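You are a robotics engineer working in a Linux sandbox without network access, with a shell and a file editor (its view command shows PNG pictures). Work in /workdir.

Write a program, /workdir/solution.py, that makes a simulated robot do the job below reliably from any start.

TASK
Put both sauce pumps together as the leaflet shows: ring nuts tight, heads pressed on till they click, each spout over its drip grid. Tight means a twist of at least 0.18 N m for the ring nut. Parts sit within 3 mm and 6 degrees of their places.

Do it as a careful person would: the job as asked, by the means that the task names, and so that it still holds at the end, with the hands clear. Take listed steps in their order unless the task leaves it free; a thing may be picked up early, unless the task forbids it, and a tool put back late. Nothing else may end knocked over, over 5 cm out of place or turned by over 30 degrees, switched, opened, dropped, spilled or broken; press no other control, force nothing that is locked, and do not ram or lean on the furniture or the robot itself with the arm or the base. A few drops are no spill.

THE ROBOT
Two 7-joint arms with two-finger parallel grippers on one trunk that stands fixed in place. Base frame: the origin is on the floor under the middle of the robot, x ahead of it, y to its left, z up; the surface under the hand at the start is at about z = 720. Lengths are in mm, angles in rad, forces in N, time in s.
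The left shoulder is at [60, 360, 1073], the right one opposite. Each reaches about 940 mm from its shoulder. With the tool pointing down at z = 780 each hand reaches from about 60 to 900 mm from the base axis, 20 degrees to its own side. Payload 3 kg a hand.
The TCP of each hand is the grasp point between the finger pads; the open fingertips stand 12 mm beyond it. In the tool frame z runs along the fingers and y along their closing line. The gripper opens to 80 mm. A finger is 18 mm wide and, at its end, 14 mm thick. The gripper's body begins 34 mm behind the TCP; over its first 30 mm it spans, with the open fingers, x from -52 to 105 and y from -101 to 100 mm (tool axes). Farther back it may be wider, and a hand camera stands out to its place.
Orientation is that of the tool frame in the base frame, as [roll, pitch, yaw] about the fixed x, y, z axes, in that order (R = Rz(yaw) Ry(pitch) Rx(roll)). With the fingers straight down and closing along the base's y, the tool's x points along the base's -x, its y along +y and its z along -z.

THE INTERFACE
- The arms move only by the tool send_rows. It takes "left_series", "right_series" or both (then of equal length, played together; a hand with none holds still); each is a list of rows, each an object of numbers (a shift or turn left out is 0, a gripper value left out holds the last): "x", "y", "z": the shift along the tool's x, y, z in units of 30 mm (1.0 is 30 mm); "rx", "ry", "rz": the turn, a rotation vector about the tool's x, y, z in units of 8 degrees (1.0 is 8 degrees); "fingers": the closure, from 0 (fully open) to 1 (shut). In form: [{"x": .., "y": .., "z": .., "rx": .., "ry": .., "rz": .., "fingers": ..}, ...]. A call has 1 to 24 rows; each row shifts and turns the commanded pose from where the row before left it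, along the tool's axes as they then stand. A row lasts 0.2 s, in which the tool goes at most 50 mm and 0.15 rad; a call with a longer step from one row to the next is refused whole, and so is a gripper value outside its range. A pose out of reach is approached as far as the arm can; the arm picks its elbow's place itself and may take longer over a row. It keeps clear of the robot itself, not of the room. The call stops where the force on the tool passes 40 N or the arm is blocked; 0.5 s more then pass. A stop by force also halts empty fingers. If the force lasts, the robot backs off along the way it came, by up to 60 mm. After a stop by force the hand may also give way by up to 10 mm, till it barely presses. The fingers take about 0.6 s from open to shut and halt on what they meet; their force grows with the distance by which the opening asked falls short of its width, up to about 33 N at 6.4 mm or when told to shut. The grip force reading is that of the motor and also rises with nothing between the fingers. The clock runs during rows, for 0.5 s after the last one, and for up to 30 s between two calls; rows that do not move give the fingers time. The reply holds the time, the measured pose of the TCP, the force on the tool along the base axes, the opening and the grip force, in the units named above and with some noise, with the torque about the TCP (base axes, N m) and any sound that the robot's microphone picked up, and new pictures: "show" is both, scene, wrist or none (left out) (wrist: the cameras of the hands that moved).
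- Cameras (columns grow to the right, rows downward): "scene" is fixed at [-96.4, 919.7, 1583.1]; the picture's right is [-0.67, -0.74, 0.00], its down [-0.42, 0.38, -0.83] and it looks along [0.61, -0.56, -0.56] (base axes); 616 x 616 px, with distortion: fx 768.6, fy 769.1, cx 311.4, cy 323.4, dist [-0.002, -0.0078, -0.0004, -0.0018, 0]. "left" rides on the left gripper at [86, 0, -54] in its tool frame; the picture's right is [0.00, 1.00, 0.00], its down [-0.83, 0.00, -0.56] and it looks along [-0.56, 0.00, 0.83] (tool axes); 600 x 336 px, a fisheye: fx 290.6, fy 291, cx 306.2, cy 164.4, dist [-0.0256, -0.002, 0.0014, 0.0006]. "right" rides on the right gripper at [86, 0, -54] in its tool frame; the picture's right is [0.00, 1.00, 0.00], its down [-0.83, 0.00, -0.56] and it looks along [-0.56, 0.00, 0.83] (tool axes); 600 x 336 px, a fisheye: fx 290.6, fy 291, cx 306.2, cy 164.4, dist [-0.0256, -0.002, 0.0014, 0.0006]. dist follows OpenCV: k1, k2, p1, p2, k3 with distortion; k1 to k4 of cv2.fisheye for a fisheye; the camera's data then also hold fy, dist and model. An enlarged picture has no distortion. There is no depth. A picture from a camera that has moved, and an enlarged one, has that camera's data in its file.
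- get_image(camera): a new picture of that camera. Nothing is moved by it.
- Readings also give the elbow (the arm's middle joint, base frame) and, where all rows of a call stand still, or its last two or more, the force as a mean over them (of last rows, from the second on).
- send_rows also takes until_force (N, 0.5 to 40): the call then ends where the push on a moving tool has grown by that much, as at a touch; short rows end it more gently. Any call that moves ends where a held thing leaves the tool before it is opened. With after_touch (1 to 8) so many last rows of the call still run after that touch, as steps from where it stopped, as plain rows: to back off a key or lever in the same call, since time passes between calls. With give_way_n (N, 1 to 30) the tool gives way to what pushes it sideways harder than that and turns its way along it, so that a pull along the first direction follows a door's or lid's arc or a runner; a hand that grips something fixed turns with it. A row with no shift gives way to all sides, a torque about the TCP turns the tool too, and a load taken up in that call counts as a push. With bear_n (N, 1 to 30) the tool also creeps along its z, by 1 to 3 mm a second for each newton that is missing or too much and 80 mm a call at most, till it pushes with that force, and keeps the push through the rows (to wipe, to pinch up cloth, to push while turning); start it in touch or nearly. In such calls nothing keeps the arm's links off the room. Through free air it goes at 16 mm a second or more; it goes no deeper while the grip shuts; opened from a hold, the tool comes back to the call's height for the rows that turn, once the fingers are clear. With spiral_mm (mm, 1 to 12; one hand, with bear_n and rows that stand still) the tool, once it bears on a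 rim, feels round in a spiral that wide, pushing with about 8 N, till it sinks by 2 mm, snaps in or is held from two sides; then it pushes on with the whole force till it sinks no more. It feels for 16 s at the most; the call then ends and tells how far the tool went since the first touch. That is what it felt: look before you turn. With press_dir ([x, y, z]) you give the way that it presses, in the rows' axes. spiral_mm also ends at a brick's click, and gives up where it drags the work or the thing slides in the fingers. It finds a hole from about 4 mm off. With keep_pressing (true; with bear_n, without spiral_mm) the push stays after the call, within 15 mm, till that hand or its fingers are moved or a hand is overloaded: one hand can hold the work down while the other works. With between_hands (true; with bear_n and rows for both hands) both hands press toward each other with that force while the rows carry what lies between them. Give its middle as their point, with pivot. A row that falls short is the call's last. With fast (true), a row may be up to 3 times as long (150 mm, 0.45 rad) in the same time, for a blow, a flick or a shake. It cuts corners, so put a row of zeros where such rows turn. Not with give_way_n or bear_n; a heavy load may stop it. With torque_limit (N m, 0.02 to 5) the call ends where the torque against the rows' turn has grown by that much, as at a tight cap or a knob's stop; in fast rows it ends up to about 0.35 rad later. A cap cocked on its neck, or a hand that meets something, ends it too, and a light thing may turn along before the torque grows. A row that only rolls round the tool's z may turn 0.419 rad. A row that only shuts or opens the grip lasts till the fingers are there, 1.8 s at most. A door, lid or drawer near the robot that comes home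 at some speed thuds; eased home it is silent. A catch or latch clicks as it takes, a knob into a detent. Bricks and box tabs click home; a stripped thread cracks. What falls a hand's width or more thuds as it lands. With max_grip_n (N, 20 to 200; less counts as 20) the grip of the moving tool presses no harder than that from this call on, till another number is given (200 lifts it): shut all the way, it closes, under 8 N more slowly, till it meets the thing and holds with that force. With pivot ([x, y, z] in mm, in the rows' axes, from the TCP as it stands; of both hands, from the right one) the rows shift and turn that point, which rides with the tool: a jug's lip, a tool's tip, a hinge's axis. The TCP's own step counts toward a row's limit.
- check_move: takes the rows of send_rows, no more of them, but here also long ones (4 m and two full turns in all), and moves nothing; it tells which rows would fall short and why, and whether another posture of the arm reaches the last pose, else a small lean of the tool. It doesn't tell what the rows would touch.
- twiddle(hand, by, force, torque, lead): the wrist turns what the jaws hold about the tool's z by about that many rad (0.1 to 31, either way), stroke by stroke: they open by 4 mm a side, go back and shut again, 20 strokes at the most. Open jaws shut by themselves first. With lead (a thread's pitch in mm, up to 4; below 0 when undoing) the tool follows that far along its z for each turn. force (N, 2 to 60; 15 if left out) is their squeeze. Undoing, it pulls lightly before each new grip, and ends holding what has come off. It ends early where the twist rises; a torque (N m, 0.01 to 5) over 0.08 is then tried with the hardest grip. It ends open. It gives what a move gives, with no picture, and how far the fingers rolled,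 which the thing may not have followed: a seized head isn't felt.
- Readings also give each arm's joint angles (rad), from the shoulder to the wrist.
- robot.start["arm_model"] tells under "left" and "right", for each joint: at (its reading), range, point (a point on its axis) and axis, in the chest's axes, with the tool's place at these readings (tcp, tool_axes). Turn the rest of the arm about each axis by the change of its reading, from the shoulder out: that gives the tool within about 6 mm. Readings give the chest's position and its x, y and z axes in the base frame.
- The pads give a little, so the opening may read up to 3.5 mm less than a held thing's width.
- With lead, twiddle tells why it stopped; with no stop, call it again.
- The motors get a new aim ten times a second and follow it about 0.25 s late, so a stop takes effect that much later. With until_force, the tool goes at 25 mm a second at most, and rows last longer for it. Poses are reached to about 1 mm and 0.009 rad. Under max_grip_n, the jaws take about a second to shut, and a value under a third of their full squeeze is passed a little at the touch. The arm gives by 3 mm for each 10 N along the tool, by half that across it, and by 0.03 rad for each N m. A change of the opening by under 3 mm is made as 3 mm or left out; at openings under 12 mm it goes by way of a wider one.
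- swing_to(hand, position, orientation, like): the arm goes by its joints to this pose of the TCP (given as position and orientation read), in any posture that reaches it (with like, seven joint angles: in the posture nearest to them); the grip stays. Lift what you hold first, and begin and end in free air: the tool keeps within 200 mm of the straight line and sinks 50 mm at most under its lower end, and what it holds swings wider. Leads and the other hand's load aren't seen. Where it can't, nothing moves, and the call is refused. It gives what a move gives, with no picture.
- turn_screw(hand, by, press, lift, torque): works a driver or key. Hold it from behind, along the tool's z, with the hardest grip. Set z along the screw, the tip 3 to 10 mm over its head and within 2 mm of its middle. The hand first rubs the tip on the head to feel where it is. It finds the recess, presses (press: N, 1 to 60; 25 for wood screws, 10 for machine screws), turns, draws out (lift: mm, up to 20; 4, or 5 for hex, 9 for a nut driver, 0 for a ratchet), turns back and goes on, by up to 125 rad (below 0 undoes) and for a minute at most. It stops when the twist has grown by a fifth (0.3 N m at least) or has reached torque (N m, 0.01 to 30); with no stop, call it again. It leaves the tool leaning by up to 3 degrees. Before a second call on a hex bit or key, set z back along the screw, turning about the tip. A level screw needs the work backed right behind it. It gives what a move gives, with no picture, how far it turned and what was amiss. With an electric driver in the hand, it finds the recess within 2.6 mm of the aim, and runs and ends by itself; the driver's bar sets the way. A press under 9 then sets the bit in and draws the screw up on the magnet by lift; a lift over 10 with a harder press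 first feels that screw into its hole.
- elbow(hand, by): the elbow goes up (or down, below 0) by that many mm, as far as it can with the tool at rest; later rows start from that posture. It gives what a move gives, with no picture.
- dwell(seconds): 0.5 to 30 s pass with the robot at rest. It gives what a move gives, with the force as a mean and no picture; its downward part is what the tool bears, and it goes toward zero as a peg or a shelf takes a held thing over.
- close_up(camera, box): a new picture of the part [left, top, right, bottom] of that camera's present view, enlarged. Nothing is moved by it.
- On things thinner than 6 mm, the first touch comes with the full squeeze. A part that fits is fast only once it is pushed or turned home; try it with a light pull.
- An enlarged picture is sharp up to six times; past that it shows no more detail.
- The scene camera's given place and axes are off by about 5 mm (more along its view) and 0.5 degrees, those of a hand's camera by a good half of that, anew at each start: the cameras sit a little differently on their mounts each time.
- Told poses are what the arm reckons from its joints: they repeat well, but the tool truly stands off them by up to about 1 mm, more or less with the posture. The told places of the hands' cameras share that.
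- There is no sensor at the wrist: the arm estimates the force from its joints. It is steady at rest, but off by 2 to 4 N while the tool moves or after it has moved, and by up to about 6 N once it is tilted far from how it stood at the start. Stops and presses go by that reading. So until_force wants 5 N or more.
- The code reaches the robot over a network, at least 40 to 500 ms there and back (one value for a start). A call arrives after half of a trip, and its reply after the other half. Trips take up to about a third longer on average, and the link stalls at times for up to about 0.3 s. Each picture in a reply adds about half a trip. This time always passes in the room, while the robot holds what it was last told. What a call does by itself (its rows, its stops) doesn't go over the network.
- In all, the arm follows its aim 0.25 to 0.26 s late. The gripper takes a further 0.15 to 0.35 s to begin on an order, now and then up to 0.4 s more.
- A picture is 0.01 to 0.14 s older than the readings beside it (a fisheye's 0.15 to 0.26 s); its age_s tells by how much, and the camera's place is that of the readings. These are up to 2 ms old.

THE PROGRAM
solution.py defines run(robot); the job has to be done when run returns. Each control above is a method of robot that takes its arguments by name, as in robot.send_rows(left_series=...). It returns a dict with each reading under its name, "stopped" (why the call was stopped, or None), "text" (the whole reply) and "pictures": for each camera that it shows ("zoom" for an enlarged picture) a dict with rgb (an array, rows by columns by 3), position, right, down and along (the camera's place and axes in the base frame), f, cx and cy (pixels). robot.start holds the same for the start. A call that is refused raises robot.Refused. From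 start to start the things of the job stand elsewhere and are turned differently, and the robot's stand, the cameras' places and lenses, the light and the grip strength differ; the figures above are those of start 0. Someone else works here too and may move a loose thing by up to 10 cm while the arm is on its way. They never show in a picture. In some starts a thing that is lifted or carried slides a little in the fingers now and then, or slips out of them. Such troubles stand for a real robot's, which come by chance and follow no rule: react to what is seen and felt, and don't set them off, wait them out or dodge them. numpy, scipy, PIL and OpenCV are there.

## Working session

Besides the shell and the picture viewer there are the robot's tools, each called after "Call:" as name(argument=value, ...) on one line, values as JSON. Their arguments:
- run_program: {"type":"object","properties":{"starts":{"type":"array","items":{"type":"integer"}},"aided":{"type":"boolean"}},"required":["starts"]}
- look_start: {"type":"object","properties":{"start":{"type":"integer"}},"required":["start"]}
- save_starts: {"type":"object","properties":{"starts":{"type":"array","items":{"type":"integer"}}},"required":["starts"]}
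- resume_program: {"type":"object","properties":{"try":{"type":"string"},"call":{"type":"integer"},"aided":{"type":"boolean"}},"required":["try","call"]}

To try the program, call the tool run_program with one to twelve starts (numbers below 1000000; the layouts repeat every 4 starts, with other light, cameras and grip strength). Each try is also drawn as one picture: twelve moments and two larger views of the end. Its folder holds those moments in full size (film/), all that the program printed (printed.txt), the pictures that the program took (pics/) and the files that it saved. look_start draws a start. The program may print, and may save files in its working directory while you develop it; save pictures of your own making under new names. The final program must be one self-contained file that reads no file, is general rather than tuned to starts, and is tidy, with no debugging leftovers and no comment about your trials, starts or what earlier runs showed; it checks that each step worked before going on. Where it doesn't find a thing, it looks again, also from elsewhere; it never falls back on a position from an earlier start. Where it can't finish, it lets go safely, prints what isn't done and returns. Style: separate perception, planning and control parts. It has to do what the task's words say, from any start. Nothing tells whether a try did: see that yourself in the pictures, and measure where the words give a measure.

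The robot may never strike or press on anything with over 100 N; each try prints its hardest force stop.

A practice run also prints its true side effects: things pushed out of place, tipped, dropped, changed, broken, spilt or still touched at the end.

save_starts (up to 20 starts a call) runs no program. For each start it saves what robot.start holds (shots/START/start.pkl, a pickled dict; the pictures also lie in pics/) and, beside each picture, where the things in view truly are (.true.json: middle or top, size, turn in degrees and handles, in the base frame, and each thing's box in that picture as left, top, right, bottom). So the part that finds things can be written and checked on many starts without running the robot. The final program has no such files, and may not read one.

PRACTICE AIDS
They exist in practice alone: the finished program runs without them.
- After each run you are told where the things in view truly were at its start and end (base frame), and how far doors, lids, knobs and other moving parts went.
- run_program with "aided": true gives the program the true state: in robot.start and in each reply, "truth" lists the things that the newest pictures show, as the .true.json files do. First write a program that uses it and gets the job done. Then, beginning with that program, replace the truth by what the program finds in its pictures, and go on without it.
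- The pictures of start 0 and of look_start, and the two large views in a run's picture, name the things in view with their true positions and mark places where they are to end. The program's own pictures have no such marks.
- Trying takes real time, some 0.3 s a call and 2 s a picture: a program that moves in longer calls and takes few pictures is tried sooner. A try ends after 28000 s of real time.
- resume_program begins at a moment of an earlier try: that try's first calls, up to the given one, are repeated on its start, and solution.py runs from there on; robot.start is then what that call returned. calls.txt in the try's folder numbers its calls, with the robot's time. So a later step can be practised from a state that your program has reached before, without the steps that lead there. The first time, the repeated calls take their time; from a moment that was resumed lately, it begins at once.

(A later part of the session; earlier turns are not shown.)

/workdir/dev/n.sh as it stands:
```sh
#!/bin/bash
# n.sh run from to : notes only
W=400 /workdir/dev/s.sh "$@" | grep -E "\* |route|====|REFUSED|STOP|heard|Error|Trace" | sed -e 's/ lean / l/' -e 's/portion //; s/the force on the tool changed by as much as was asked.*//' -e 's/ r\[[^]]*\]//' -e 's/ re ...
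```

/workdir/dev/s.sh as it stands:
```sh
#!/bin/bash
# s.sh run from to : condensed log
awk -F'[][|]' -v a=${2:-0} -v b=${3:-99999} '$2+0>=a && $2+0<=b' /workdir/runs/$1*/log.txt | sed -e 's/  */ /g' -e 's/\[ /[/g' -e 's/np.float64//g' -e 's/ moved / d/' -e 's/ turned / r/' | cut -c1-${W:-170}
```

Call:
run_program(starts=[37,39,40,41,42,43,44,46])

```text
start 37: the program ran to its end; ended at 1453 s after 915 calls; force stops 0; side effects: none; picture: runs/027_start37/film.png
truly, at the start (base frame, mm): sauce station middle [790.0, 208.0, 769.0], turned -94.0 degrees; drip grid middle [637.0, 274.0, 730.0], turned -101.0 degrees; pump lid middle [845.0, 405.0, 738.0], turned -87.0 degrees; pump barrel middle [945.0, 540.0, 766.0], turned -116.0 degrees; valve ball middle [586.0, 194.0, 738.0], turned -70.0 degrees; spring middle [789.0, -148.0, 748.0], turned -104.0 degrees; plunger middle [707.0, 564.0, 762.0], turned -64.0 degrees; portion collar middle [741.0, 28.0, 729.0], turned -104.0 degrees; drip grid middle [607.0, 67.0, 730.0], turned -87.0 degrees; pump lid middle [844.0, -31.0, 738.0], turned -72.0 degrees; pump barrel middle [868.0, -183.0, 769.0], turned -94.0 degrees; valve ball middle [602.0, 152.0, 738.0], turned -70.0 degrees; spring middle [703.0, -140.0, 748.0], turned -72.0 degrees; plunger middle [815.0, 535.0, 762.0], turned -101.0 degrees; portion collar middle [662.0, 57.0, 729.0], turned -104.0 degrees; ring nut middle [741.0, 411.0, 736.0], turned -81.0 degrees
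truly, at the end (base frame, mm): sauce station middle [790.0, 208.0, 769.0], turned -94.0 degrees; drip grid middle [728.0, 155.0, 738.0], turned -93.0 degrees; pump lid middle [823.0, 265.0, 823.0], turned -4.0 degrees; pump barrel middle [815.0, 149.0, 805.0], turned -110.0 degrees; valve ball middle [815.0, 149.0, 769.0], turned -99.0 degrees; spring middle [816.0, 148.0, 791.0], turned -60.0 degrees; plunger middle [822.0, 265.0, 856.0], turned 66.0 degrees; portion collar middle [815.0, 149.0, 861.0], turned -169.0 degrees; drip grid middle [736.0, 271.0, 738.0], turned -93.0 degrees; pump lid middle [815.0, 149.0, 823.0], turned -94.0 degrees; pump barrel middle [823.0, 264.0, 805.0], turned -45.0 degrees; valve ball middle [823.0, 264.0, 769.0], turned 60.0 degrees; spring middle [823.0, 264.0, 791.0], turned -84.0 degrees; plunger middle [815.0, 149.0, 856.0], turned 38.0 degrees; portion collar middle [822.0, 265.0, 861.0], turned -138.0 degrees; ring nut middle [823.0, 265.0, 842.0], turned 104.0 degrees
Both pumps are put together.

start 39: the program ran to its end; ended at 1265 s after 903 calls; force stops 0; side effects: none; picture: runs/027_start39/film.png
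truly, at the start (base frame, mm): sauce station middle [816.0, 198.0, 769.0], turned -96.0 degrees; drip grid middle [641.0, 326.0, 730.0], turned -64.0 degrees; pump lid middle [881.0, 426.0, 738.0], turned -99.0 degrees; pump barrel middle [886.0, 535.0, 769.0], turned -103.0 degrees; valve ball middle [632.0, 204.0, 738.0], turned -110.0 degrees; spring middle [796.0, -148.0, 748.0], turned -65.0 degrees; plunger middle [734.0, 559.0, 762.0], turned -104.0 degrees; portion collar middle [740.0, -3.0, 729.0], turned -105.0 degrees; drip grid middle [611.0, 75.0, 730.0], turned -83.0 degrees; pump lid middle [871.0, -20.0, 738.0], turned -102.0 degrees; pump barrel middle [858.0, -142.0, 769.0], turned -61.0 degrees; valve ball middle [617.0, 163.0, 738.0], turned -110.0 degrees; spring middle [751.0, -177.0, 748.0], turned -85.0 degrees; plunger middle [802.0, 573.0, 762.0], turned -89.0 degrees; portion collar middle [673.0, 108.0, 729.0], turned -89.0 degrees; ring nut middle [764.0, 422.0, 736.0], turned -58.0 degrees
truly, at the end (base frame, mm): sauce station middle [816.0, 199.0, 769.0], turned -96.0 degrees; drip grid middle [752.0, 147.0, 738.0], turned -96.0 degrees; pump lid middle [851.0, 253.0, 823.0], turned 174.0 degrees; pump barrel middle [839.0, 138.0, 805.0], turned -123.0 degrees; valve ball middle [851.0, 253.0, 769.0], turned -48.0 degrees; spring middle [840.0, 138.0, 791.0], turned -58.0 degrees; plunger middle [850.0, 253.0, 856.0], turned -33.0 degrees; portion collar middle [838.0, 138.0, 861.0], turned -152.0 degrees; drip grid middle [764.0, 262.0, 738.0], turned -96.0 degrees; pump lid middle [839.0, 138.0, 823.0], turned 174.0 degrees; pump barrel middle [851.0, 253.0, 805.0], turned -30.0 degrees; valve ball middle [839.0, 138.0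, 769.0], turned -139.0 degrees; spring middle [852.0, 253.0, 791.0], turned -102.0 degrees; plunger middle [839.0, 138.0, 856.0], turned 94.0 degrees; portion collar middle [850.0, 253.0, 861.0], turned -103.0 degrees; ring nut middle [839.0, 138.0, 842.0], turned 52.0 degrees
Both pumps are put together.

start 40: the program ran to its end; ended at 1135 s after 848 calls; force stops 0; side effects: none; picture: runs/027_start40/film.png
truly, at the start (base frame, mm): sauce station middle [767.0, 184.0, 769.0], turned -87.0 degrees; drip grid middle [618.0, 369.0, 730.0], turned -89.0 degrees; pump lid middle [864.0, 407.0, 738.0], turned -76.0 degrees; pump barrel middle [858.0, 547.0, 769.0], turned -106.0 degrees; valve ball middle [590.0, 227.0, 738.0], turned -100.0 degrees; spring middle [775.0, -67.0, 748.0], turned -104.0 degrees; plunger middle [733.0, 469.0, 762.0], turned -91.0 degrees; portion collar middle [755.0, 16.0, 729.0], turned -83.0 degrees; drip grid middle [617.0, 45.0, 730.0], turned -71.0 degrees; pump lid middle [866.0, -31.0, 738.0], turned -95.0 degrees; pump barrel middle [853.0, -172.0, 769.0], turned -101.0 degrees; valve ball middle [582.0, 184.0, 738.0], turned -100.0 degrees; spring middle [711.0, -128.0, 748.0], turned -108.0 degrees; plunger middle [796.0, 568.0, 762.0], turned -99.0 degrees; portion collar middle [715.0, 33.0, 729.0], turned -85.0 degrees; ring nut middle [714.0, 388.0, 736.0], turned -116.0 degrees
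truly, at the end (base frame, mm): sauce station middle [767.0, 184.0, 769.0], turned -87.0 degrees; drip grid middle [712.0, 124.0, 738.0], turned -87.0 degrees; pump lid middle [794.0, 244.0, 823.0], turned -87.0 degrees; pump barrel middle [799.0, 127.0, 805.0], turned -156.0 degrees; valve ball middle [799.0, 127.0, 769.0], turned 101.0 degrees; spring middle [798.0, 127.0, 791.0], turned 159.0 degrees; plunger middle [793.0, 244.0, 856.0], turned -8.0 degrees; portion collar middle [793.0, 244.0, 861.0], turned -122.0 degrees; drip grid middle [705.0, 239.0, 738.0], turned -87.0 degrees; pump lid middle [799.0, 127.0, 823.0], turned -88.0 degrees; pump barrel middle [794.0, 244.0, 805.0], turned -47.0 degrees; valve ball middle [794.0, 244.0, 769.0], turned -175.0 degrees; spring middle [795.0, 243.0, 791.0], turned -120.0 degrees; plunger middle [799.0, 127.0, 855.0], turned 10.0 degrees; portion collar middle [799.0, 127.0, 861.0], turned -112.0 degrees; ring nut middle [794.0, 244.0, 842.0], turned 63.0 degrees
Both pumps are put together.

start 41: the program ran to its end; ended at 1294 s after 1047 calls; force stops 0; side effects: none; picture: runs/027_start41/film.png
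truly, at the start (base frame, mm): sauce station middle [790.0, 208.0, 769.0], turned -94.0 degrees; drip grid middle [637.0, 274.0, 730.0], turned -101.0 degrees; pump lid middle [845.0, 405.0, 738.0], turned -87.0 degrees; pump barrel middle [945.0, 540.0, 766.0], turned -116.0 degrees; valve ball middle [586.0, 194.0, 738.0], turned -70.0 degrees; spring middle [789.0, -148.0, 748.0], turned -104.0 degrees; plunger middle [707.0, 564.0, 762.0], turned -64.0 degrees; portion collar middle [741.0, 28.0, 729.0], turned -104.0 degrees; drip grid middle [607.0, 67.0, 730.0], turned -87.0 degrees; pump lid middle [844.0, -31.0, 738.0], turned -72.0 degrees; pump barrel middle [868.0, -183.0, 769.0], turned -94.0 degrees; valve ball middle [602.0, 152.0, 738.0], turned -70.0 degrees; spring middle [703.0, -140.0, 748.0], turned -72.0 degrees; plunger middle [815.0, 535.0, 762.0], turned -101.0 degrees; portion collar middle [662.0, 57.0, 729.0], turned -104.0 degrees; ring nut middle [741.0, 411.0, 736.0], turned -81.0 degrees
truly, at the end (base frame, mm): sauce station middle [790.0, 208.0, 769.0], turned -94.0 degrees; drip grid middle [728.0, 155.0, 738.0], turned -92.0 degrees; pump lid middle [823.0, 264.0, 823.0], turned -4.0 degrees; pump barrel middle [815.0, 150.0, 805.0], turned -109.0 degrees; valve ball middle [815.0, 150.0, 769.0], turned -63.0 degrees; spring middle [789.0, -148.0, 748.0], turned -104.0 degrees; plunger middle [822.0, 264.0, 856.0], turned -123.0 degrees; portion collar middle [741.0, 28.0, 729.0], turned -104.0 degrees; drip grid middle [735.0, 270.0, 738.0], turned -93.0 degrees; pump lid middle [815.0, 149.0, 823.0], turned -4.0 degrees; pump barrel middle [823.0, 265.0, 805.0], turned -39.0 degrees; valve ball middle [823.0, 265.0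, 769.0], turned -20.0 degrees; spring middle [824.0, 265.0, 791.0], turned -83.0 degrees; plunger middle [815.0, 535.0, 762.0], turned -101.0 degrees; portion collar middle [823.0, 265.0, 861.0], turned -107.0 degrees; ring nut middle [823.0, 264.0, 842.0], turned 146.0 degrees
drip grid of the yellow pump: the drip grid is not where it was
lid of the yellow pump: the lid slipped out of the fingers
ball of the yellow pump: the ball is not seen at its place
ball of the yellow pump: no ball is to be seen
ball of the yellow pump: no ball is to be seen
ball of the yellow pump: no ball is to be seen
ball of the yellow pump: no ball is to be seen
ball of the yellow pump: no ball is to be seen
ball of the yellow pump: no ball is to be seen
ball of the yellow pump: no ball is to be seen
head of the red pump: the red head slipped out of the fingers
Not done: ball of the yellow pump, spring of the yellow pump, plunger of the yellow pump, ring nut of the yellow pump, collar of the yellow pump, head of the yellow pump.

start 42: the program ran to its end; ended at 1217 s after 896 calls; force stops 0; side effects: none; picture: runs/027_start42/film.png
truly, at the start (base frame, mm): sauce station middle [820.0, 188.0, 769.0], turned -104.0 degrees; drip grid middle [598.0, 346.0, 730.0], turned -91.0 degrees; pump lid middle [890.0, 416.0, 738.0], turned -94.0 degrees; pump barrel middle [875.0, 562.0, 769.0], turned -89.0 degrees; valve ball middle [588.0, 192.0, 738.0], turned -56.0 degrees; spring middle [779.0, -140.0, 748.0], turned -113.0 degrees; plunger middle [785.0, 425.0, 762.0], turned -121.0 degrees; portion collar middle [779.0, 5.0, 729.0], turned -111.0 degrees; drip grid middle [620.0, 86.0, 730.0], turned -89.0 degrees; pump lid middle [879.0, -42.0,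 738.0], turned -94.0 degrees; pump barrel middle [888.0, -143.0, 769.0], turned -125.0 degrees; valve ball middle [613.0, 155.0, 738.0], turned -56.0 degrees; spring middle [779.0, -188.0, 748.0], turned -98.0 degrees; plunger middle [746.0, 534.0, 762.0], turned -57.0 degrees; portion collar middle [731.0, 16.0, 729.0], turned -74.0 degrees; ring nut middle [700.0, 368.0, 736.0], turned -88.0 degrees
truly, at the end (base frame, mm): sauce station middle [820.0, 188.0, 769.0], turned -104.0 degrees; drip grid middle [749.0, 146.0, 738.0], turned -104.0 degrees; pump lid middle [862.0, 237.0, 823.0], turned -105.0 degrees; pump barrel middle [834.0, 124.0, 805.0], turned -106.0 degrees; valve ball middle [834.0, 124.0, 769.0], turned -64.0 degrees; spring middle [863.0, 236.0, 791.0], turned -145.0 degrees; plunger middle [862.0, 237.0, 856.0], turned 136.0 degrees; portion collar middle [833.0, 124.0, 861.0], turned -135.0 degrees; drip grid middle [779.0, 258.0, 738.0], turned -104.0 degrees; pump lid middle [833.0, 124.0, 823.0], turned -105.0 degrees; pump barrel middle [862.0, 236.0, 805.0], turned -80.0 degrees; valve ball middle [862.0, 236.0, 769.0], turned -75.0 degrees; spring middle [835.0, 124.0, 791.0], turned -106.0 degrees; plunger middle [833.0, 125.0, 856.0], turned 16.0 degrees; portion collar middle [862.0, 237.0, 861.0], turned -99.0 degrees; ring nut middle [862.0, 237.0, 842.0], turned 87.0 degrees
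Both pumps are put together.

start 43: the program ran to its end; ended at 1585 s after 905 calls; force stops 0; side effects: none; picture: runs/027_start43/film.png
truly, at the start (base frame, mm): sauce station middle [816.0, 198.0, 769.0], turned -96.0 degrees; drip grid middle [641.0, 326.0, 730.0], turned -64.0 degrees; pump lid middle [881.0, 426.0, 738.0], turned -99.0 degrees; pump barrel middle [886.0, 535.0, 769.0], turned -103.0 degrees; valve ball middle [632.0, 204.0, 738.0], turned -110.0 degrees; spring middle [796.0, -148.0, 748.0], turned -65.0 degrees; plunger middle [734.0, 559.0, 762.0], turned -104.0 degrees; portion collar middle [740.0, -3.0, 729.0], turned -105.0 degrees; drip grid middle [611.0, 75.0, 730.0], turned -83.0 degrees; pump lid middle [871.0, -20.0, 738.0], turned -102.0 degrees; pump barrel middle [858.0, -142.0, 769.0], turned -61.0 degrees; valve ball middle [617.0, 163.0, 738.0], turned -110.0 degrees; spring middle [751.0, -177.0, 748.0], turned -85.0 degrees; plunger middle [802.0, 573.0, 762.0], turned -89.0 degrees; portion collar middle [673.0, 108.0, 729.0], turned -89.0 degrees; ring nut middle [764.0, 422.0, 736.0], turned -58.0 degrees
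truly, at the end (base frame, mm): sauce station middle [816.0, 198.0, 769.0], turned -96.0 degrees; drip grid middle [752.0, 146.0, 738.0], turned -96.0 degrees; pump lid middle [851.0, 253.0, 823.0], turned 174.0 degrees; pump barrel middle [839.0, 138.0, 805.0], turned -119.0 degrees; valve ball middle [850.0, 253.0, 769.0], turned 147.0 degrees; spring middle [840.0, 138.0, 791.0], turned -91.0 degrees; plunger middle [850.0, 253.0, 856.0], turned -8.0 degrees; portion collar middle [838.0, 139.0, 861.0], turned -148.0 degrees; drip grid middle [763.0, 262.0, 738.0], turned -96.0 degrees; pump lid middle [839.0, 138.0, 823.0], turned 174.0 degrees; pump barrel middle [850.0, 253.0, 805.0], turned -28.0 degrees; valve ball middle [839.0, 138.0, 769.0], turned -153.0 degrees; spring middle [850.0, 252.0, 791.0], turned -88.0 degrees; plunger middle [839.0, 139.0, 856.0], turned -87.0 degrees; portion collar middle [851.0, 253.0, 861.0], turned -103.0 degrees; ring nut middle [839.0, 138.0, 842.0], turned 136.0 degrees
Both pumps are put together.

start 44: the program ran to its end; ended at 1139 s after 853 calls; force stops 0; side effects: none; picture: runs/027_start44/film.png
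truly, at the start (base frame, mm): sauce station middle [767.0, 184.0, 769.0], turned -87.0 degrees; drip grid middle [618.0, 369.0, 730.0], turned -89.0 degrees; pump lid middle [864.0, 407.0, 738.0], turned -76.0 degrees; pump barrel middle [858.0, 547.0, 769.0], turned -106.0 degrees; valve ball middle [590.0, 227.0, 738.0], turned -100.0 degrees; spring middle [775.0, -67.0, 748.0], turned -104.0 degrees; plunger middle [733.0, 469.0, 762.0], turned -91.0 degrees; portion collar middle [755.0, 16.0, 729.0], turned -83.0 degrees; drip grid middle [617.0, 45.0, 730.0], turned -71.0 degrees; pump lid middle [866.0, -31.0, 738.0], turned -95.0 degrees; pump barrel middle [853.0, -172.0, 769.0], turned -101.0 degrees; valve ball middle [582.0, 184.0, 738.0], turned -100.0 degrees; spring middle [711.0, -128.0, 748.0], turned -108.0 degrees; plunger middle [796.0, 568.0, 762.0], turned -99.0 degrees; portion collar middle [715.0, 33.0, 729.0], turned -85.0 degrees; ring nut middle [714.0, 388.0, 736.0], turned -116.0 degrees
truly, at the end (base frame, mm): sauce station middle [767.0, 184.0, 769.0], turned -87.0 degrees; drip grid middle [713.0, 124.0, 738.0], turned -87.0 degrees; pump lid middle [793.0, 243.0, 823.0], turned -88.0 degrees; pump barrel middle [800.0, 127.0, 805.0], turned -143.0 degrees; valve ball middle [800.0, 127.0, 769.0], turned 66.0 degrees; spring middle [800.0, 127.0, 791.0], turned -69.0 degrees; plunger middle [793.0, 243.0, 856.0], turned 31.0 degrees; portion collar middle [800.0, 127.0, 861.0], turned -31.0 degrees; drip grid middle [707.0, 238.0, 738.0], turned -87.0 degrees; pump lid middle [800.0, 127.0, 823.0], turned -87.0 degrees; pump barrel middle [793.0, 243.0, 805.0], turned -51.0 degrees; valve ball middle [793.0, 243.0, 769.0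], turned -113.0 degrees; spring middle [794.0, 242.0, 791.0], turned -121.0 degrees; plunger middle [799.0, 127.0, 856.0], turned 32.0 degrees; portion collar middle [793.0, 243.0, 861.0], turned -32.0 degrees; ring nut middle [793.0, 243.0, 842.0], turned 67.0 degrees
collar of the red pump: the portion collar slipped out of the fingers
Both pumps are put together.

start 46: the program ran to its end; ended at 1434 s after 1052 calls; force stops 0; side effects: none; picture: runs/027_start46/film.png
truly, at the start (base frame, mm): sauce station middle [820.0, 188.0, 769.0], turned -104.0 degrees; drip grid middle [598.0, 346.0, 730.0], turned -91.0 degrees; pump lid middle [890.0, 416.0, 738.0], turned -94.0 degrees; pump barrel middle [875.0, 562.0, 769.0], turned -89.0 degrees; valve ball middle [588.0, 192.0, 738.0], turned -56.0 degrees; spring middle [779.0, -140.0, 748.0], turned -113.0 degrees; plunger middle [785.0, 425.0, 762.0], turned -121.0 degrees; portion collar middle [779.0, 5.0, 729.0], turned -111.0 degrees; drip grid middle [620.0, 86.0, 730.0], turned -89.0 degrees; pump lid middle [879.0, -42.0, 738.0], turned -94.0 degrees; pump barrel middle [888.0, -143.0, 769.0], turned -125.0 degrees; valve ball middle [613.0, 155.0, 738.0], turned -56.0 degrees; spring middle [779.0, -188.0, 748.0], turned -98.0 degrees; plunger middle [746.0, 534.0, 762.0], turned -57.0 degrees; portion collar middle [731.0, 16.0, 729.0], turned -74.0 degrees; ring nut middle [700.0, 368.0, 736.0], turned -88.0 degrees
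truly, at the end (base frame, mm): sauce station middle [820.0, 188.0, 769.0], turned -104.0 degrees; drip grid middle [750.0, 147.0, 738.0], turned 76.0 degrees; pump lid middle [863.0, 237.0, 823.0], turned -105.0 degrees; valve ball middle [833.0, 125.0, 769.0], turned 74.0 degrees; spring middle [863.0, 236.0, 791.0], turned -130.0 degrees; plunger middle [862.0, 237.0, 856.0], turned 97.0 degrees; portion collar middle [832.0, 126.0, 861.0], turned -126.0 degrees; drip grid middle [778.0, 258.0, 738.0], turned -105.0 degrees; pump lid middle [833.0, 125.0, 823.0], turned -104.0 degrees; pump barrel middle [863.0, 237.0, 805.0], turned -83.0 degrees; valve ball middle [863.0, 237.0, 769.0], turned -45.0 degrees; spring middle [834.0, 124.0, 791.0], turned 75.0 degrees; plunger middle [833.0, 125.0, 856.0], turned 84.0 degrees; portion collar middle [862.0, 237.0, 861.0], turned -108.0 degrees; ring nut middle [863.0, 237.0, 842.0], turned 58.0 degrees; pump head middle [826.0, 246.0, 895.0], turned -104.0 degrees
drip grid of the red pump: the drip grid is not where it was
drip grid of the red pump: the drip grid has slid too far in the fingers
drip grid of the yellow pump: the drip grid has slid too far in the fingers
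spring of the red pump: the spring slipped out of the fingers
Both pumps are put together.
```

```bash
cd /workdir; n=$(grep -m1 "ball is not seen" runs/027_start41/log.txt | sed -e 's/^\[//' -e 's/|.*//'); dev/n.sh 027_start41 $((n-75)) $n | cut -c1-140; echo; grep -h blueness runs/02*/log.txt | awk '{print $4}' | sort -n | tr '\n' ' '
```

```text
[382|470] * confirm ball 0.62 at [602.6 151.9 730.3] d[0.6 -0.3 0. ] l0.0 o0382_7
[387|474] * confirm ball 0.87 at [602.3 152.3 730.3] d[-0.2 0.4 0. ] l0.0 o0387_8
[391|479] * carry 20 [38. 38. 28. 42. 85. 148. 198.]
[395|486] * in hand ball 0.68 at [821.8 262.5 922.9] d[0.3 -0.2 0.9] l0.2 o0395_9
[395|486] * guide barrel 0.90 at [821.9 263.6 760.4] d[-0.2 0. 1.2] l0.1 o0395_0
[399|488] * in hand ball 0.73 at [821.4 263.3 890. ] d[-0.6 0.2 0.5] l0.2 o0399_1
[399|488] * guide barrel 0.92 at [821.7 263.8 760.6] d[-0.2 0.2 1.4] l0.1 o0399_2
[403|491] * in hand ball 0.75 at [821.8 263.8 859.3] d[0.4 -0. -0.2] l0.2 o0403_3
[403|491] * guide barrel 0.93 at [821.7 263.8 760.5] d[0.1 -0. 1.3] l0.1 o0403_4
[405|493] * lowered ball False short 0.1 [0.7 0.2 -0.8]
[406|494] send_ l 1 {'fingers': (0.68)} [821.5 263.7 866.6] F [0.7 0.3 -0.7] M [0.1 0.44 -0.07] w 25.6 heard: thud 
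[413|501] * datum barrel 0.95 at [821.2 264.4 760.7] d[-0.5 0.5 1.5] l0.1 o0413_5
[413|501] * blueness 1.18
[413|501] ==== checkpoint 7 call 413
[413|501] route ball left cost 1.0 tilt 10 yaw -20->-14 to [816. 149. 851.]
[419|509] * confirm ball 0.60 at [587. 193.4 730.3] d[0.5 -0. 0. ] l0.0 o0419_6
[422|511] * confirm ball 0.88 at [587.2 193.9 730.3] d[0.1 0.5 0. ] l0.0 o0422_7
[426|516] * carry 14 [36. 31. 106. 148. 198.]
[430|521] * in hand ball 0.62 at [815.2 150.1 922.4] d[0. -0.1 0.4] l0.4 o0430_8
[430|521] * guide barrel 0.88 at [815.6 149.7 760.3] d[-0.1 0.8 1. ] l0.1 o0430_9
[433|523] * in hand ball 0.68 at [814.7 150.3 890.4] d[-0.6 0.3 0.3] l0.1 o0433_0
[433|523] * guide barrel 0.90 at [815.5 149.7 760.6] d[-0.2 0. 1.2] l0.1 o0433_1
[437|526] * in hand ball 0.74 at [815.3 150.3 859.7] d[0.3 -0.1 -0.1] l0.1 o0437_2
[437|526] * guide barrel 0.92 at [815.5 149.7 760.6] d[-0. -0. 1.2] l0.1 o0437_3
[441|530] * lowered ball False short 0.2 [1.6 0.6 -0.7]
[449|538] * datum barrel 0.92 at [815.3 149.2 760.4] d[-0.2 -0.5 1.1] l0.1 o0449_4
[449|538] * blueness 1.15
[452|540] * datum barrel 0.92 at [815.2 149.2 760.4] d[-0.2 -0.5 1.1] l0.1 o0452_5
[452|540] * blueness 1.15
[455|543] * datum barrel 0.86 at [815.3 149.2 760.4] d[-0.2 -0.4 1.1] l0.1 o0455_6
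[455|543] * blueness 1.14
[455|543] * SETBACK the ball is not seen at its place

1.14 1.15 1.15 1.18 1.20 1.20 1.20 1.21 1.22 1.23 1.24 1.25 1.26 1.27 1.27 1.28 1.28 1.28 1.29 1.29 1.29 1.29 1.29 1.29 1.30 1.31 1.31 1.31 1.31 1.31 1.31 1.32 1.33 1.33 1.34 1.34 1.34 1.35 1.36 1.37 1.37 1.37 1.40 1.40 1.41 1.41 1.41 1.41 1.43 1.45 1.49 1.50 1.50 
```

```bash
cd /workdir; wc -l src/*.py; cat src/d_scene.py
```

```text
   267 src/a_geometry.py
   170 src/b_models.py
   234 src/c_vision.py
   425 src/d_scene.py
   469 src/e_planning.py
   178 src/f_control.py
   182 src/g_bench.py
   294 src/h_job.py
  2219 total


# ======================================================================================
# PERCEPTION 2: finding the things on the bench and keeping track of them
# ======================================================================================

BENCH_AREA, BENCH_Z = ((540, -260), (1000, 660)), 722.0
MAP_ORIGIN, MAP_SIZE, MAP_CELL = np.array([380.0, -440.0]), (380, 620), 2.0
CLUTTER_HEIGHT, MAT_THICKNESS = 110.0, 3.0
GOOD_MATCH, FIRM_MATCH, CLEAR_MATCH, DOUBT = 0.4, 0.52, 0.62, 0.1


class Part(Body):
    """A thing of some kind. Once it is fitted, it has a seat in the station's frame and rides on the station."""

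    def __init__(self, kind, pose):
        super().__init__(kind.shape, pose)
        self.kind, self.seat = kind, np.zeros(3) if kind is STATION else None

    @property
    def fitted(self):
        return self.seat is not None

    @property
    def upright(self):
        return self.pose.lean < 45

    @property
    def period(self):
        """The turn about the upright (degrees) after which it looks the same; 0 if any will do."""
        return self.kind.period if self.upright else 360

    @property
    def crown(self):
        """The point over its middle that is level with its top."""
        return np.append(self.middle[:2], self.outline()[:, 2].max())

    def outline(self, low=-np.inf):
        """Points of the room on the part, from a height of its own upwards."""
        skin = self.shape.skin(5.0)
        return self.pose.apply(skin[skin[:, 2] >= low])


def overlap(one, other):
    """Whether two bodies would fill the same room."""
    return any(b.shape.distance(b.pose.local(np.vstack([a.pose.apply(a.shape.skin(8.0)), a.middle]))).min() < -2.5
               for a, b in ((one, other), (other, one)))


def yaw_step(kind):
    """A turn (degrees) that moves the kind's rim by a few millimetres."""
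    return 270 / (kind.shape.extent + np.linalg.norm(kind.shape.middle[:2]))


def settle_on_edges(part, views, others, reach):
    """Fits a part that stands within reach of where it is thought to, and returns the match."""
    height = part.pose.p[2]
    for step in [step for step in (3.0, 1.0) if step < reach]:
        shares = np.arange(-2, 3) * step / 4 if part.period else [0]
        search(part, views, others, lattice(reach, reach, 0, step=step), step,
               [about("z", share * yaw_step(part.kind)) for share in shares], part.middle)
        reach = step + 1
    refine(part, views, others, stiffness((5, 5, 0.5), (0.02, 0.02, 5 if part.period else 0.02)), pivot=part.middle)
    score = match(part, views, others)
    part.pose = part.pose.at_height(height)
    return score


def lean_on_edges(part, views, others, floor):
    """Fits a part that may have come to rest askew, with its trunk above the floor, and returns the match."""
    sight, skin = unit(views[-1].camera.p - part.middle), part.shape.skin()
    trunk = skin[np.linalg.norm(skin[:, :2], axis=1) < 30]
    for tilt, step in ((7, 3.0), (2.5, 1.0)):
        turns = [rotation(np.radians(vector)) for vector in lattice(2 * tilt, 2 * tilt, 0, step=tilt)]
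        search(part, views, others, lattice(*[3 * step] * 3, step=step), step, turns, part.middle)
        part.pose = part.pose.shifted(sight / sight[2] * max(floor - part.pose.apply(trunk)[:, 2].min(), 0))
    refine(part, views, others, stiffness((3, 3, 3), (3, 3, 3)), pivot=part.middle)
    return match(part, views, others) * (part.pose.apply(trunk)[:, 2].min() > floor - 2)


def sightings(kind, stance, views, others, places, tolerance=3.0):
    """Parts of this kind that the views show in that stance at any of the places, with their matches."""
    period, guesses = Part(kind, stance).period, []
    yaws = np.arange(0, period, 1.5 * yaw_step(kind)) if period else [0]
    if round(stance.lean) == 90:
        yaws = yaws[np.abs(yaws - 180) <= 90]
    for other in others:
        places = places[other.shape.distance(other.pose.local(places + 5 * UP)) > 3]
    for pose in (Pose(R=about("z", yaw)) @ stance for yaw in yaws):
        left = places
        for point in pose.apply(kind.core):
            left = left[tint_share(views, kind.tint, left + point) > 0.3]
        tiles = np.unique(left // 60, axis=0, return_inverse=True)[1].ravel()
        for tile in (left[tiles == index] for index in np.unique(tiles)):
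            guess = Part(kind, pose.shifted(tile.mean(0)))
            guesses.append((search(guess, views, [], tile - tile.mean(0), tolerance), guess))
    tried, found = [], []
    for _, guess in best_first(guesses):
        if len(tried) < 6 and not any(guess.pose.distance(pose) < 12 for pose in tried):
            if not any(overlap(guess, other) for other in others):
                tried.append(guess.pose)
                found.append((settle_on_edges(guess, views, others, 2 * tolerance), guess))
    return found


def best_first(found):
    return sorted(found, key=lambda pair: -pair[0])


def places_within(low, high, height, step=3.0):
    return np.append((np.add(low, high)) / 2, height) + lattice(*np.subtract(high, low) / 2, 0, step=step)


def align_on_fingers(views, opening):
    """Shifts a camera's mount till the finger pads show where they are, and returns the match."""
    mount, shape = views[0].mount, pad_shape(opening)
    poses = [(view.tool, view.screens) for view in views]
    for view in views:
        view.tool, view.screens = Pose(), []
    pads = Body(shape, Pose())
    search(pads, views, [], lattice(12, 9, 12, step=0.75), 0.8)
    refine(pads, views, [], stiffness((9, 9, 9), (0.001,) * 3), reaches=(0.6, 0.4, 0.3))
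    score = match(pads, views, [])
    for view, (tool, screens) in zip(views, poses):
        view.tool, view.screens = tool, screens
    mount.p = mount.p - pads.pose.p
    return score


def calibrate(parts, views, anchors, reaches):
    """Fits the parts' places, the mat's height and the cameras' mounts to all views at once.

    anchors are pairs of a mount and the pose that it is held near."""
    mounts = [mount for mount, _ in anchors]
    slot = {id(item): slice(6 * index, 6 * index + 6) for index, item in enumerate(mounts + views + parts)}
    size = 6 * len(slot) + 1
    for reach in reaches:
        matrix, pull = np.zeros((size, size)), np.zeros(size)
        priors = [(mount, stiffness((0.4,) * 3, (0.3,) * 3), offset_from(anchor, mount)) for mount, anchor in anchors]
        priors += [(view, stiffness((0.4,) * 3, (0.04,) * 3), offset_from(view.screens[0].pose, view.tool)) for view in views]
        priors += [(part, stiffness((5, 5, 0.01), (0.001, 0.001, 5 if part.kind.period else 0.001)), np.zeros(6))
                   for part in parts]
        for item, prior, offset in priors:
            matrix[slot[id(item)], slot[id(item)]] += prior
            pull[slot[id(item)]] -= prior @ offset
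        matrix[-1, -1] += 0.1
        for part, view in itertools.product(parts, views):
            points, gaps, directions, precision = view.misfit(part, parts, reach)
            by_hand = -leverage(points, directions, view.tool.p)
            rows = np.c_[leverage(points, directions, part.pose.p), by_hand,
                         by_hand @ np.kron(np.eye(2), view.tool.R), directions[:, 2]]
            columns = np.r_[slot[id(part)], slot[id(view)], slot[id(view.mount)], size - 1]
            matrix[np.ix_(columns, columns)] += rows.T @ (rows * precision[:, None])
            pull[columns] += rows.T @ (gaps * precision)
        step = np.linalg.solve(matrix, pull)
        for mount in mounts:
            moved = nudged(mount, step[slot[id(mount)]])
            mount.p, mount.R = moved.p, moved.R
        for view in views:
            view.tool = nudged(view.tool, step[slot[id(view)]])
        for part in parts:
            part.pose = nudged(part.pose, step[slot[id(part)]]).raised(step[-1])


def map_cells(points):
    """The indices of the bench map's cells under the points."""
    cells = ((points[..., :2] - MAP_ORIGIN) / MAP_CELL + 0.5).astype(np.int32)
    return np.clip(cells[..., 0], 0, MAP_SIZE[0] - 1), np.clip(cells[..., 1], 0, MAP_SIZE[1] - 1)


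def map_points(height):
    cells = np.indices(MAP_SIZE).reshape(2, -1).T
    return np.c_[MAP_ORIGIN + MAP_CELL * cells, np.full(len(cells), height)]


def map_ground(views, bodies, height):
    """The ground's heights without the known things: 0 on the bare mat, less beside it, a little more where
    something flat covers it, and much on coloured clutter beside it and on the leaflet's stand behind it."""
    points = map_points(height)
    coarse = points.reshape(*MAP_SIZE, 3)[::2, ::2]

    def shares(tint):
        share = tint_share(views, tint, coarse.reshape(-1, 3), bodies).reshape(coarse.shape[:2])
        return np.kron(share, np.ones((2, 2)))

    mat, gaudy = shares("mat"), shares("gaudy")
    regions, _ = ndimage.label(ndimage.binary_opening(mat > 0.4, iterations=3))
    sizes = np.bincount(regions.ravel())[1:]
    cells = np.argwhere(np.isin(regions, 1 + np.flatnonzero(sizes > 0.1 * sizes.max())))
    outline = np.zeros(MAP_SIZE, np.uint8)
    cv2.fillConvexPoly(outline, cv2.boxPoints(cv2.minAreaRect(cells[:, ::-1].astype(np.float32))).astype(np.int32), 1)
    covered = ndimage.binary_opening((mat >= 0) & (mat < 0.3), iterations=3)
    ground = np.where(outline > 0, 0.5 * covered, -1.0)
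    gaudy[:cells[:, 0].min()] = 0
    clutter = ndimage.binary_opening(gaudy > 0.5, iterations=4) & ~ndimage.binary_dilation(outline, iterations=10)
    ground[ndimage.binary_dilation(clutter, iterations=4)] = CLUTTER_HEIGHT
    behind = (np.arange(MAP_SIZE[0]) - cells[:, 0].max()) * MAP_CELL - 45
    return np.where(behind[:, None] > 0, np.maximum(ground, 4 * behind[:, None]), ground)


class Scene:
    """What is known of the bench: the station, the parts, the cups in which the balls wait, and the ground.

    astray tells that the station may have been moved; mistaken are the parts that were not where they seemed to be;
    mishaps are the tool's poses at which something has gone wrong."""

    def __init__(self):
        self.station, self.parts, self.cups, self.ground = None, [], [], None
        self.last_seen, self.astray, self.mistaken, self.mishaps = None, False, [], []

    @property
    def height(self):
        return BENCH_Z if self.station is None else self.station.pose.p[2]

    @property
    def area(self):
        """The corners of the mat with a border round it."""
        mat = MAP_ORIGIN + MAP_CELL * np.argwhere(self.ground == 0)
        return mat.min(0) - 25, mat.max(0) + 45

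    def bodies(self, *without):
        return [body for body in [self.station] + self.parts + self.cups if body is not None and body not in without]

    def heights(self, bodies, ground):
        """A map of how high above the mat the bodies stand on that ground."""
        heights = ground.copy()
        for body in bodies:
            points = body.pose.apply(body.shape.skin(1.4))
            np.maximum.at(heights, map_cells(points), points[:, 2] - self.height)
        return heights

    def loose(self, kind):
        return [part for part in self.parts if part.kind is kind and not part.fitted]

    def missing(self):
        """The kinds of which not all are known, with how many."""
        counts = [(kind, count - sum(part.kind is kind for part in self.parts)) for kind, count in INVENTORY]
        return [(STATION, 1)] * self.astray + [(kind, count) for kind, count in counts if count > 0]

    def forget(self, part):
        """Takes note that the station or a part has gone from its place."""
        self.last_seen = np.append(part.pose.p[:2], self.height)
        if part is self.station:
            self.astray = True
        else:
            self.parts.remove(part)
            self.mistaken.append(part)

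    def plausible(self, part, score):
        """Whether a part is clear of the others and of clutter, and not where one has seemed to be time and again.

        A part that shows clearly may have pushed loose ones aside."""
        doubts = sum(other.kind is part.kind and other.pose.distance(part.pose) < 8 for other in self.mistaken)
        pushed = [other for other in self.parts if score > CLEAR_MATCH and not other.fitted and other.kind is not part.kind]
        clear = self.ground[map_cells(part.middle)] < 1 and not any(overlap(part, other) for other in self.bodies(*pushed))
        return doubts < 2 and clear

    def find_station(self, views, low, high):
        loose = [part for part in self.parts if not part.fitted]
        found = best_first(sightings(STATION, Pose(), views, loose, places_within(low, high, self.height, 6.0), 5.0))
        if found and found[0][0] > GOOD_MATCH:
            self.station = self.station or found[0][1]
            self.put(self.station, found[0][1].pose)
            self.astray = False

    def fallen(self, kind, views, low, high):
        """Sightings of a kind of part in any stance: on the mat, leaning on another part, or on the station.

        The less likely its place, the better it has to match."""
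        fixed = [self.station] + [part for part in self.parts if part.fitted]
        places, found = places_within(low, high, self.height), []
        ledges = self.heights(fixed, np.zeros(MAP_SIZE))[map_cells(places)]
        perches = (places + ledges[:, None] * UP)[(ledges > 0) & (ledges < STATION_TOP + 8)]
        for stance in kind.stances:
            found += [(score - 0.15, part) for score, part in sightings(kind, stance, views, self.bodies(), perches)]
            found += sightings(kind, stance, views, self.bodies(), places[ledges == 0])
        if not any(score > CLEAR_MATCH for score, _ in found):
            for stance in kind.stances:
                for _, part in sightings(kind, stance, views, fixed + self.loose(kind), places[ledges == 0]):
                    found.append((lean_on_edges(part, views, self.bodies(), self.height - MAT_THICKNESS) - 0.1, part))
        for score, part in best_first(found)[:3]: note("sighting", part, views[-1], self.bodies(), part.pose, score)  #dev
        return found

    def admit(self, found, doubt=0.0):
        """Adds those of the sighted parts that are missing, if their matches leave no such doubt."""
        for score, part in best_first(found):
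            if part.kind in dict(self.missing()) and score > part.kind.sure + doubt and self.plausible(part, score):
                self.parts.append(part)
                if part.kind is BALL and abs(part.pose.p[2] - self.height - BALL.stand) < 0.5:
                    self.cups.append(Body(BALL_CUP, part.pose))

    def recover(self, views, low, high):
        """Adds what has gone missing and shows beyond doubt between two corners, and returns all sightings."""
        if self.astray:
            self.find_station(views, low, high)
        if self.astray:
            return []
        found = [pair for kind, _ in self.missing() for pair in self.fallen(kind, views, low, high)]
        self.admit(found, DOUBT)
        return found

    def discover(self, views, anchors):
        """Finds the station and the parts in views of the whole bench, and calibrates the cameras on them."""
        if self.station is None:
            self.find_station(views, *BENCH_AREA)
            if self.station is None:
                return
            calibrate([self.station], views, anchors, (4, 3, 2, 1.5, 1))
            self.ground = map_ground(views, self.bodies(), self.height)
        for kind in [kind for kind, _ in INVENTORY] * 2:
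            if kind in dict(self.missing()):
                self.admit(sightings(kind, kind.stances[0], views, self.bodies(), places_within(*self.area, self.height)))
        calibrate([self.station] + self.parts, views, anchors, (1.5, 1, 0.8))
        self.ground = map_ground(views, self.bodies(), self.height)

    def label_tint(self, views, side):
        """The colour of the label on that side of the station."""
        points = self.station.pose.apply([(LABEL_X, side * WELL_Y + y, LABEL_Z + z) for y in (-30, 0, 30) for z in (-14, 14)])
        return max(SAUCE_TINTS, key=lambda tint: tint_share(views, tint, points).mean())

    def put(self, part, pose):
        """Gives a part a new pose; all that is fitted to the station goes along with it."""
        motion, part.pose = pose @ part.pose.inverse(), pose
        for rider in [other for other in self.parts if other.fitted and part is self.station]:
            rider.pose = motion @ rider.pose


# ======================================================================================
# PERCEPTION 3: close looks at parts in the hand and on the station
# ======================================================================================


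def fit_held(body, view, others, reach, spin):
    """Fits a held body that may have slid and swung between the pads by up to reach, and returns the match."""
    tool, anchor = view.tool, body.pose
    axes = np.c_[np.cross(tool.R[:, 1], anchor.axis), tool.R[:, 1], anchor.axis]
    if not reach:
        refine(body, [view], others, stiffness((1.5, 0.7, 1.0), (0.3, 0.7, spin), axes), anchor, tool.p)
        return match(body, [view], others)
    for step in (3.0, 1.0):
        swings = np.arange(-int(reach / step), int(reach / step) + 1) * step / max(body.shape.extent * 1.5, 30)
        search(body, [view], others, lattice(reach, 1, reach, step=step) @ tool.R.T, step,
               [rotation(tool.R[:, 1] * angle) for angle in swings], tool.p)
        reach = step + 0.1
    refine(body, [view], others, stiffness((8, 0.7, 8), (0.5, 10, 2 * spin), axes), anchor, tool.p, (0.8, 0.6, 0.4, 0.3, 0.3))
    return match(body, [view], others)


def find_in_hand(part, view, others, reach):
    """Fits a held part and returns the match. It counts as having slid only if the view is clear about that."""
    trials = []
    for shape, slide in itertools.product(part.kind.looks or [part.shape], (0, reach)):
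        body = Body(shape, part.pose)
        score = fit_held(body, view, others, slide, 2 if part.kind.period else 0.01)
        if not slide or score > FIRM_MATCH:
            trials.append((score - 0.1 * bool(slide), body.pose))
    score, part.pose = max(trials, key=lambda trial: trial[0])
    return score


def refit(part, views, scene, reach):
    """The pose at which views show the station or a part fitted to it, within reach of the known one, and the match."""
    others, trials, step = scene.bodies(part), [], 1.2 if part.kind is STATION else 0.8
    prior = stiffness((reach / 2, reach / 2, 0.7), (0.02, 0.02, 60 / part.shape.extent if part.kind.period else 0.02))
    for afar in {False, reach > 2}:
        probe = Body(part.shape, part.pose)
        if afar:
            search(probe, views, others, lattice(reach, reach, 0, step=step), step)
        refine(probe, views, others, prior, part.pose, reaches=(1.5 * step, step, 0.5, 0.35, 0.3))
        trials.append((match(probe, views, others) - 0.03 * afar, probe.pose))
    score, pose = max(trials, key=lambda trial: trial[0])
    return pose, score


def find_near(part, place, view, others):
    """Fits a part that may be a centimetre off its place and askew, and returns the match."""
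    trials, top = [], place.apply(part.shape.height * UP)
    for stages in ([(1.6, 0.8)], [(8, 1.6), (1.2, 0.6)]):
        part.pose = place
        for reach, step in stages:
            shares = np.arange(-3, 4) * step / 3 if part.period else [0]
            search(part, [view], others, lattice(reach, reach, reach, step=step), step,
                   [about("z", share * yaw_step(part.kind)) for share in shares])
        refine(part, [view], others, stiffness((3, 3, 3), (2, 2, 5 if part.period else 0.02)), place, top)
        trials.append((match(part, [view], others) - 0.03 * len(trials), part.pose))
    score, part.pose = max(trials, key=lambda trial: trial[0])
    return score


def find_standing(part, view, scene, reach):
    """Fits a part that stands on the mat, or else beside it or askew on its edge, and returns the match."""
    others = scene.bodies()
    trials = [(settle_on_edges(part, [view], others, reach), part.pose)]
    if trials[0][0] < 0.75:
        trials.append((lean_on_edges(part, [view], others, scene.height - MAT_THICKNESS) - 0.15, part.pose))
    score, part.pose = max(trials, key=lambda trial: trial[0])
    return score


def sits_at(part, place, view):
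    """Whether a part is at its place; a view tells less along its line of sight than across it."""
    top = part.shape.height * UP
    offset, sight = part.pose.apply(top) - place.apply(top), unit(part.middle - view.camera.p)
    along = offset @ sight
    note("offset", offset.round(1), "across %.1f along %.1f yaw %.1f lean %.1f" % (np.linalg.norm(offset - along * sight), along, wrap(part.pose.yaw - place.yaw), part.pose.lean))  #dev
    straight = abs(wrap(part.pose.yaw - place.yaw)) < 3 and part.pose.lean < 4
    return straight and np.linalg.norm(offset - along * sight) < 2.5 and abs(along) < 6


def holds_ball(barrel, view):
    """Whether the ball's blue shines on the wall of the barrel's bore."""

    def blueness(radius, height):
        points = barrel.pose.apply(along_ring(height * UP, radius, *np.eye(3)[:2], 1.0, 1)[:, :3])
        colours = sample(view.rgb, view.project(points[view.sees(points, [barrel])])).sum(0, dtype=float) + 1
        return colours[2] / colours[0]

    note("blueness %.2f" % (blueness(12.6, 40) / blueness(16.5, 92)))  #dev
    return blueness(12.6, 40) > 1.15 * blueness(16.5, 92)


def holds_spring(barrel, place, view):
    """Whether the spring's top coil shows in the barrel's bore."""
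    note("coil %.2f" % search(Body(TOP_COIL, place), [view], [barrel], lattice(1, 1, 6, step=0.5), 0.3))  #dev
    return search(Body(TOP_COIL, place), [view], [barrel], lattice(1, 1, 6, step=0.5), 0.3) > 0.55
```

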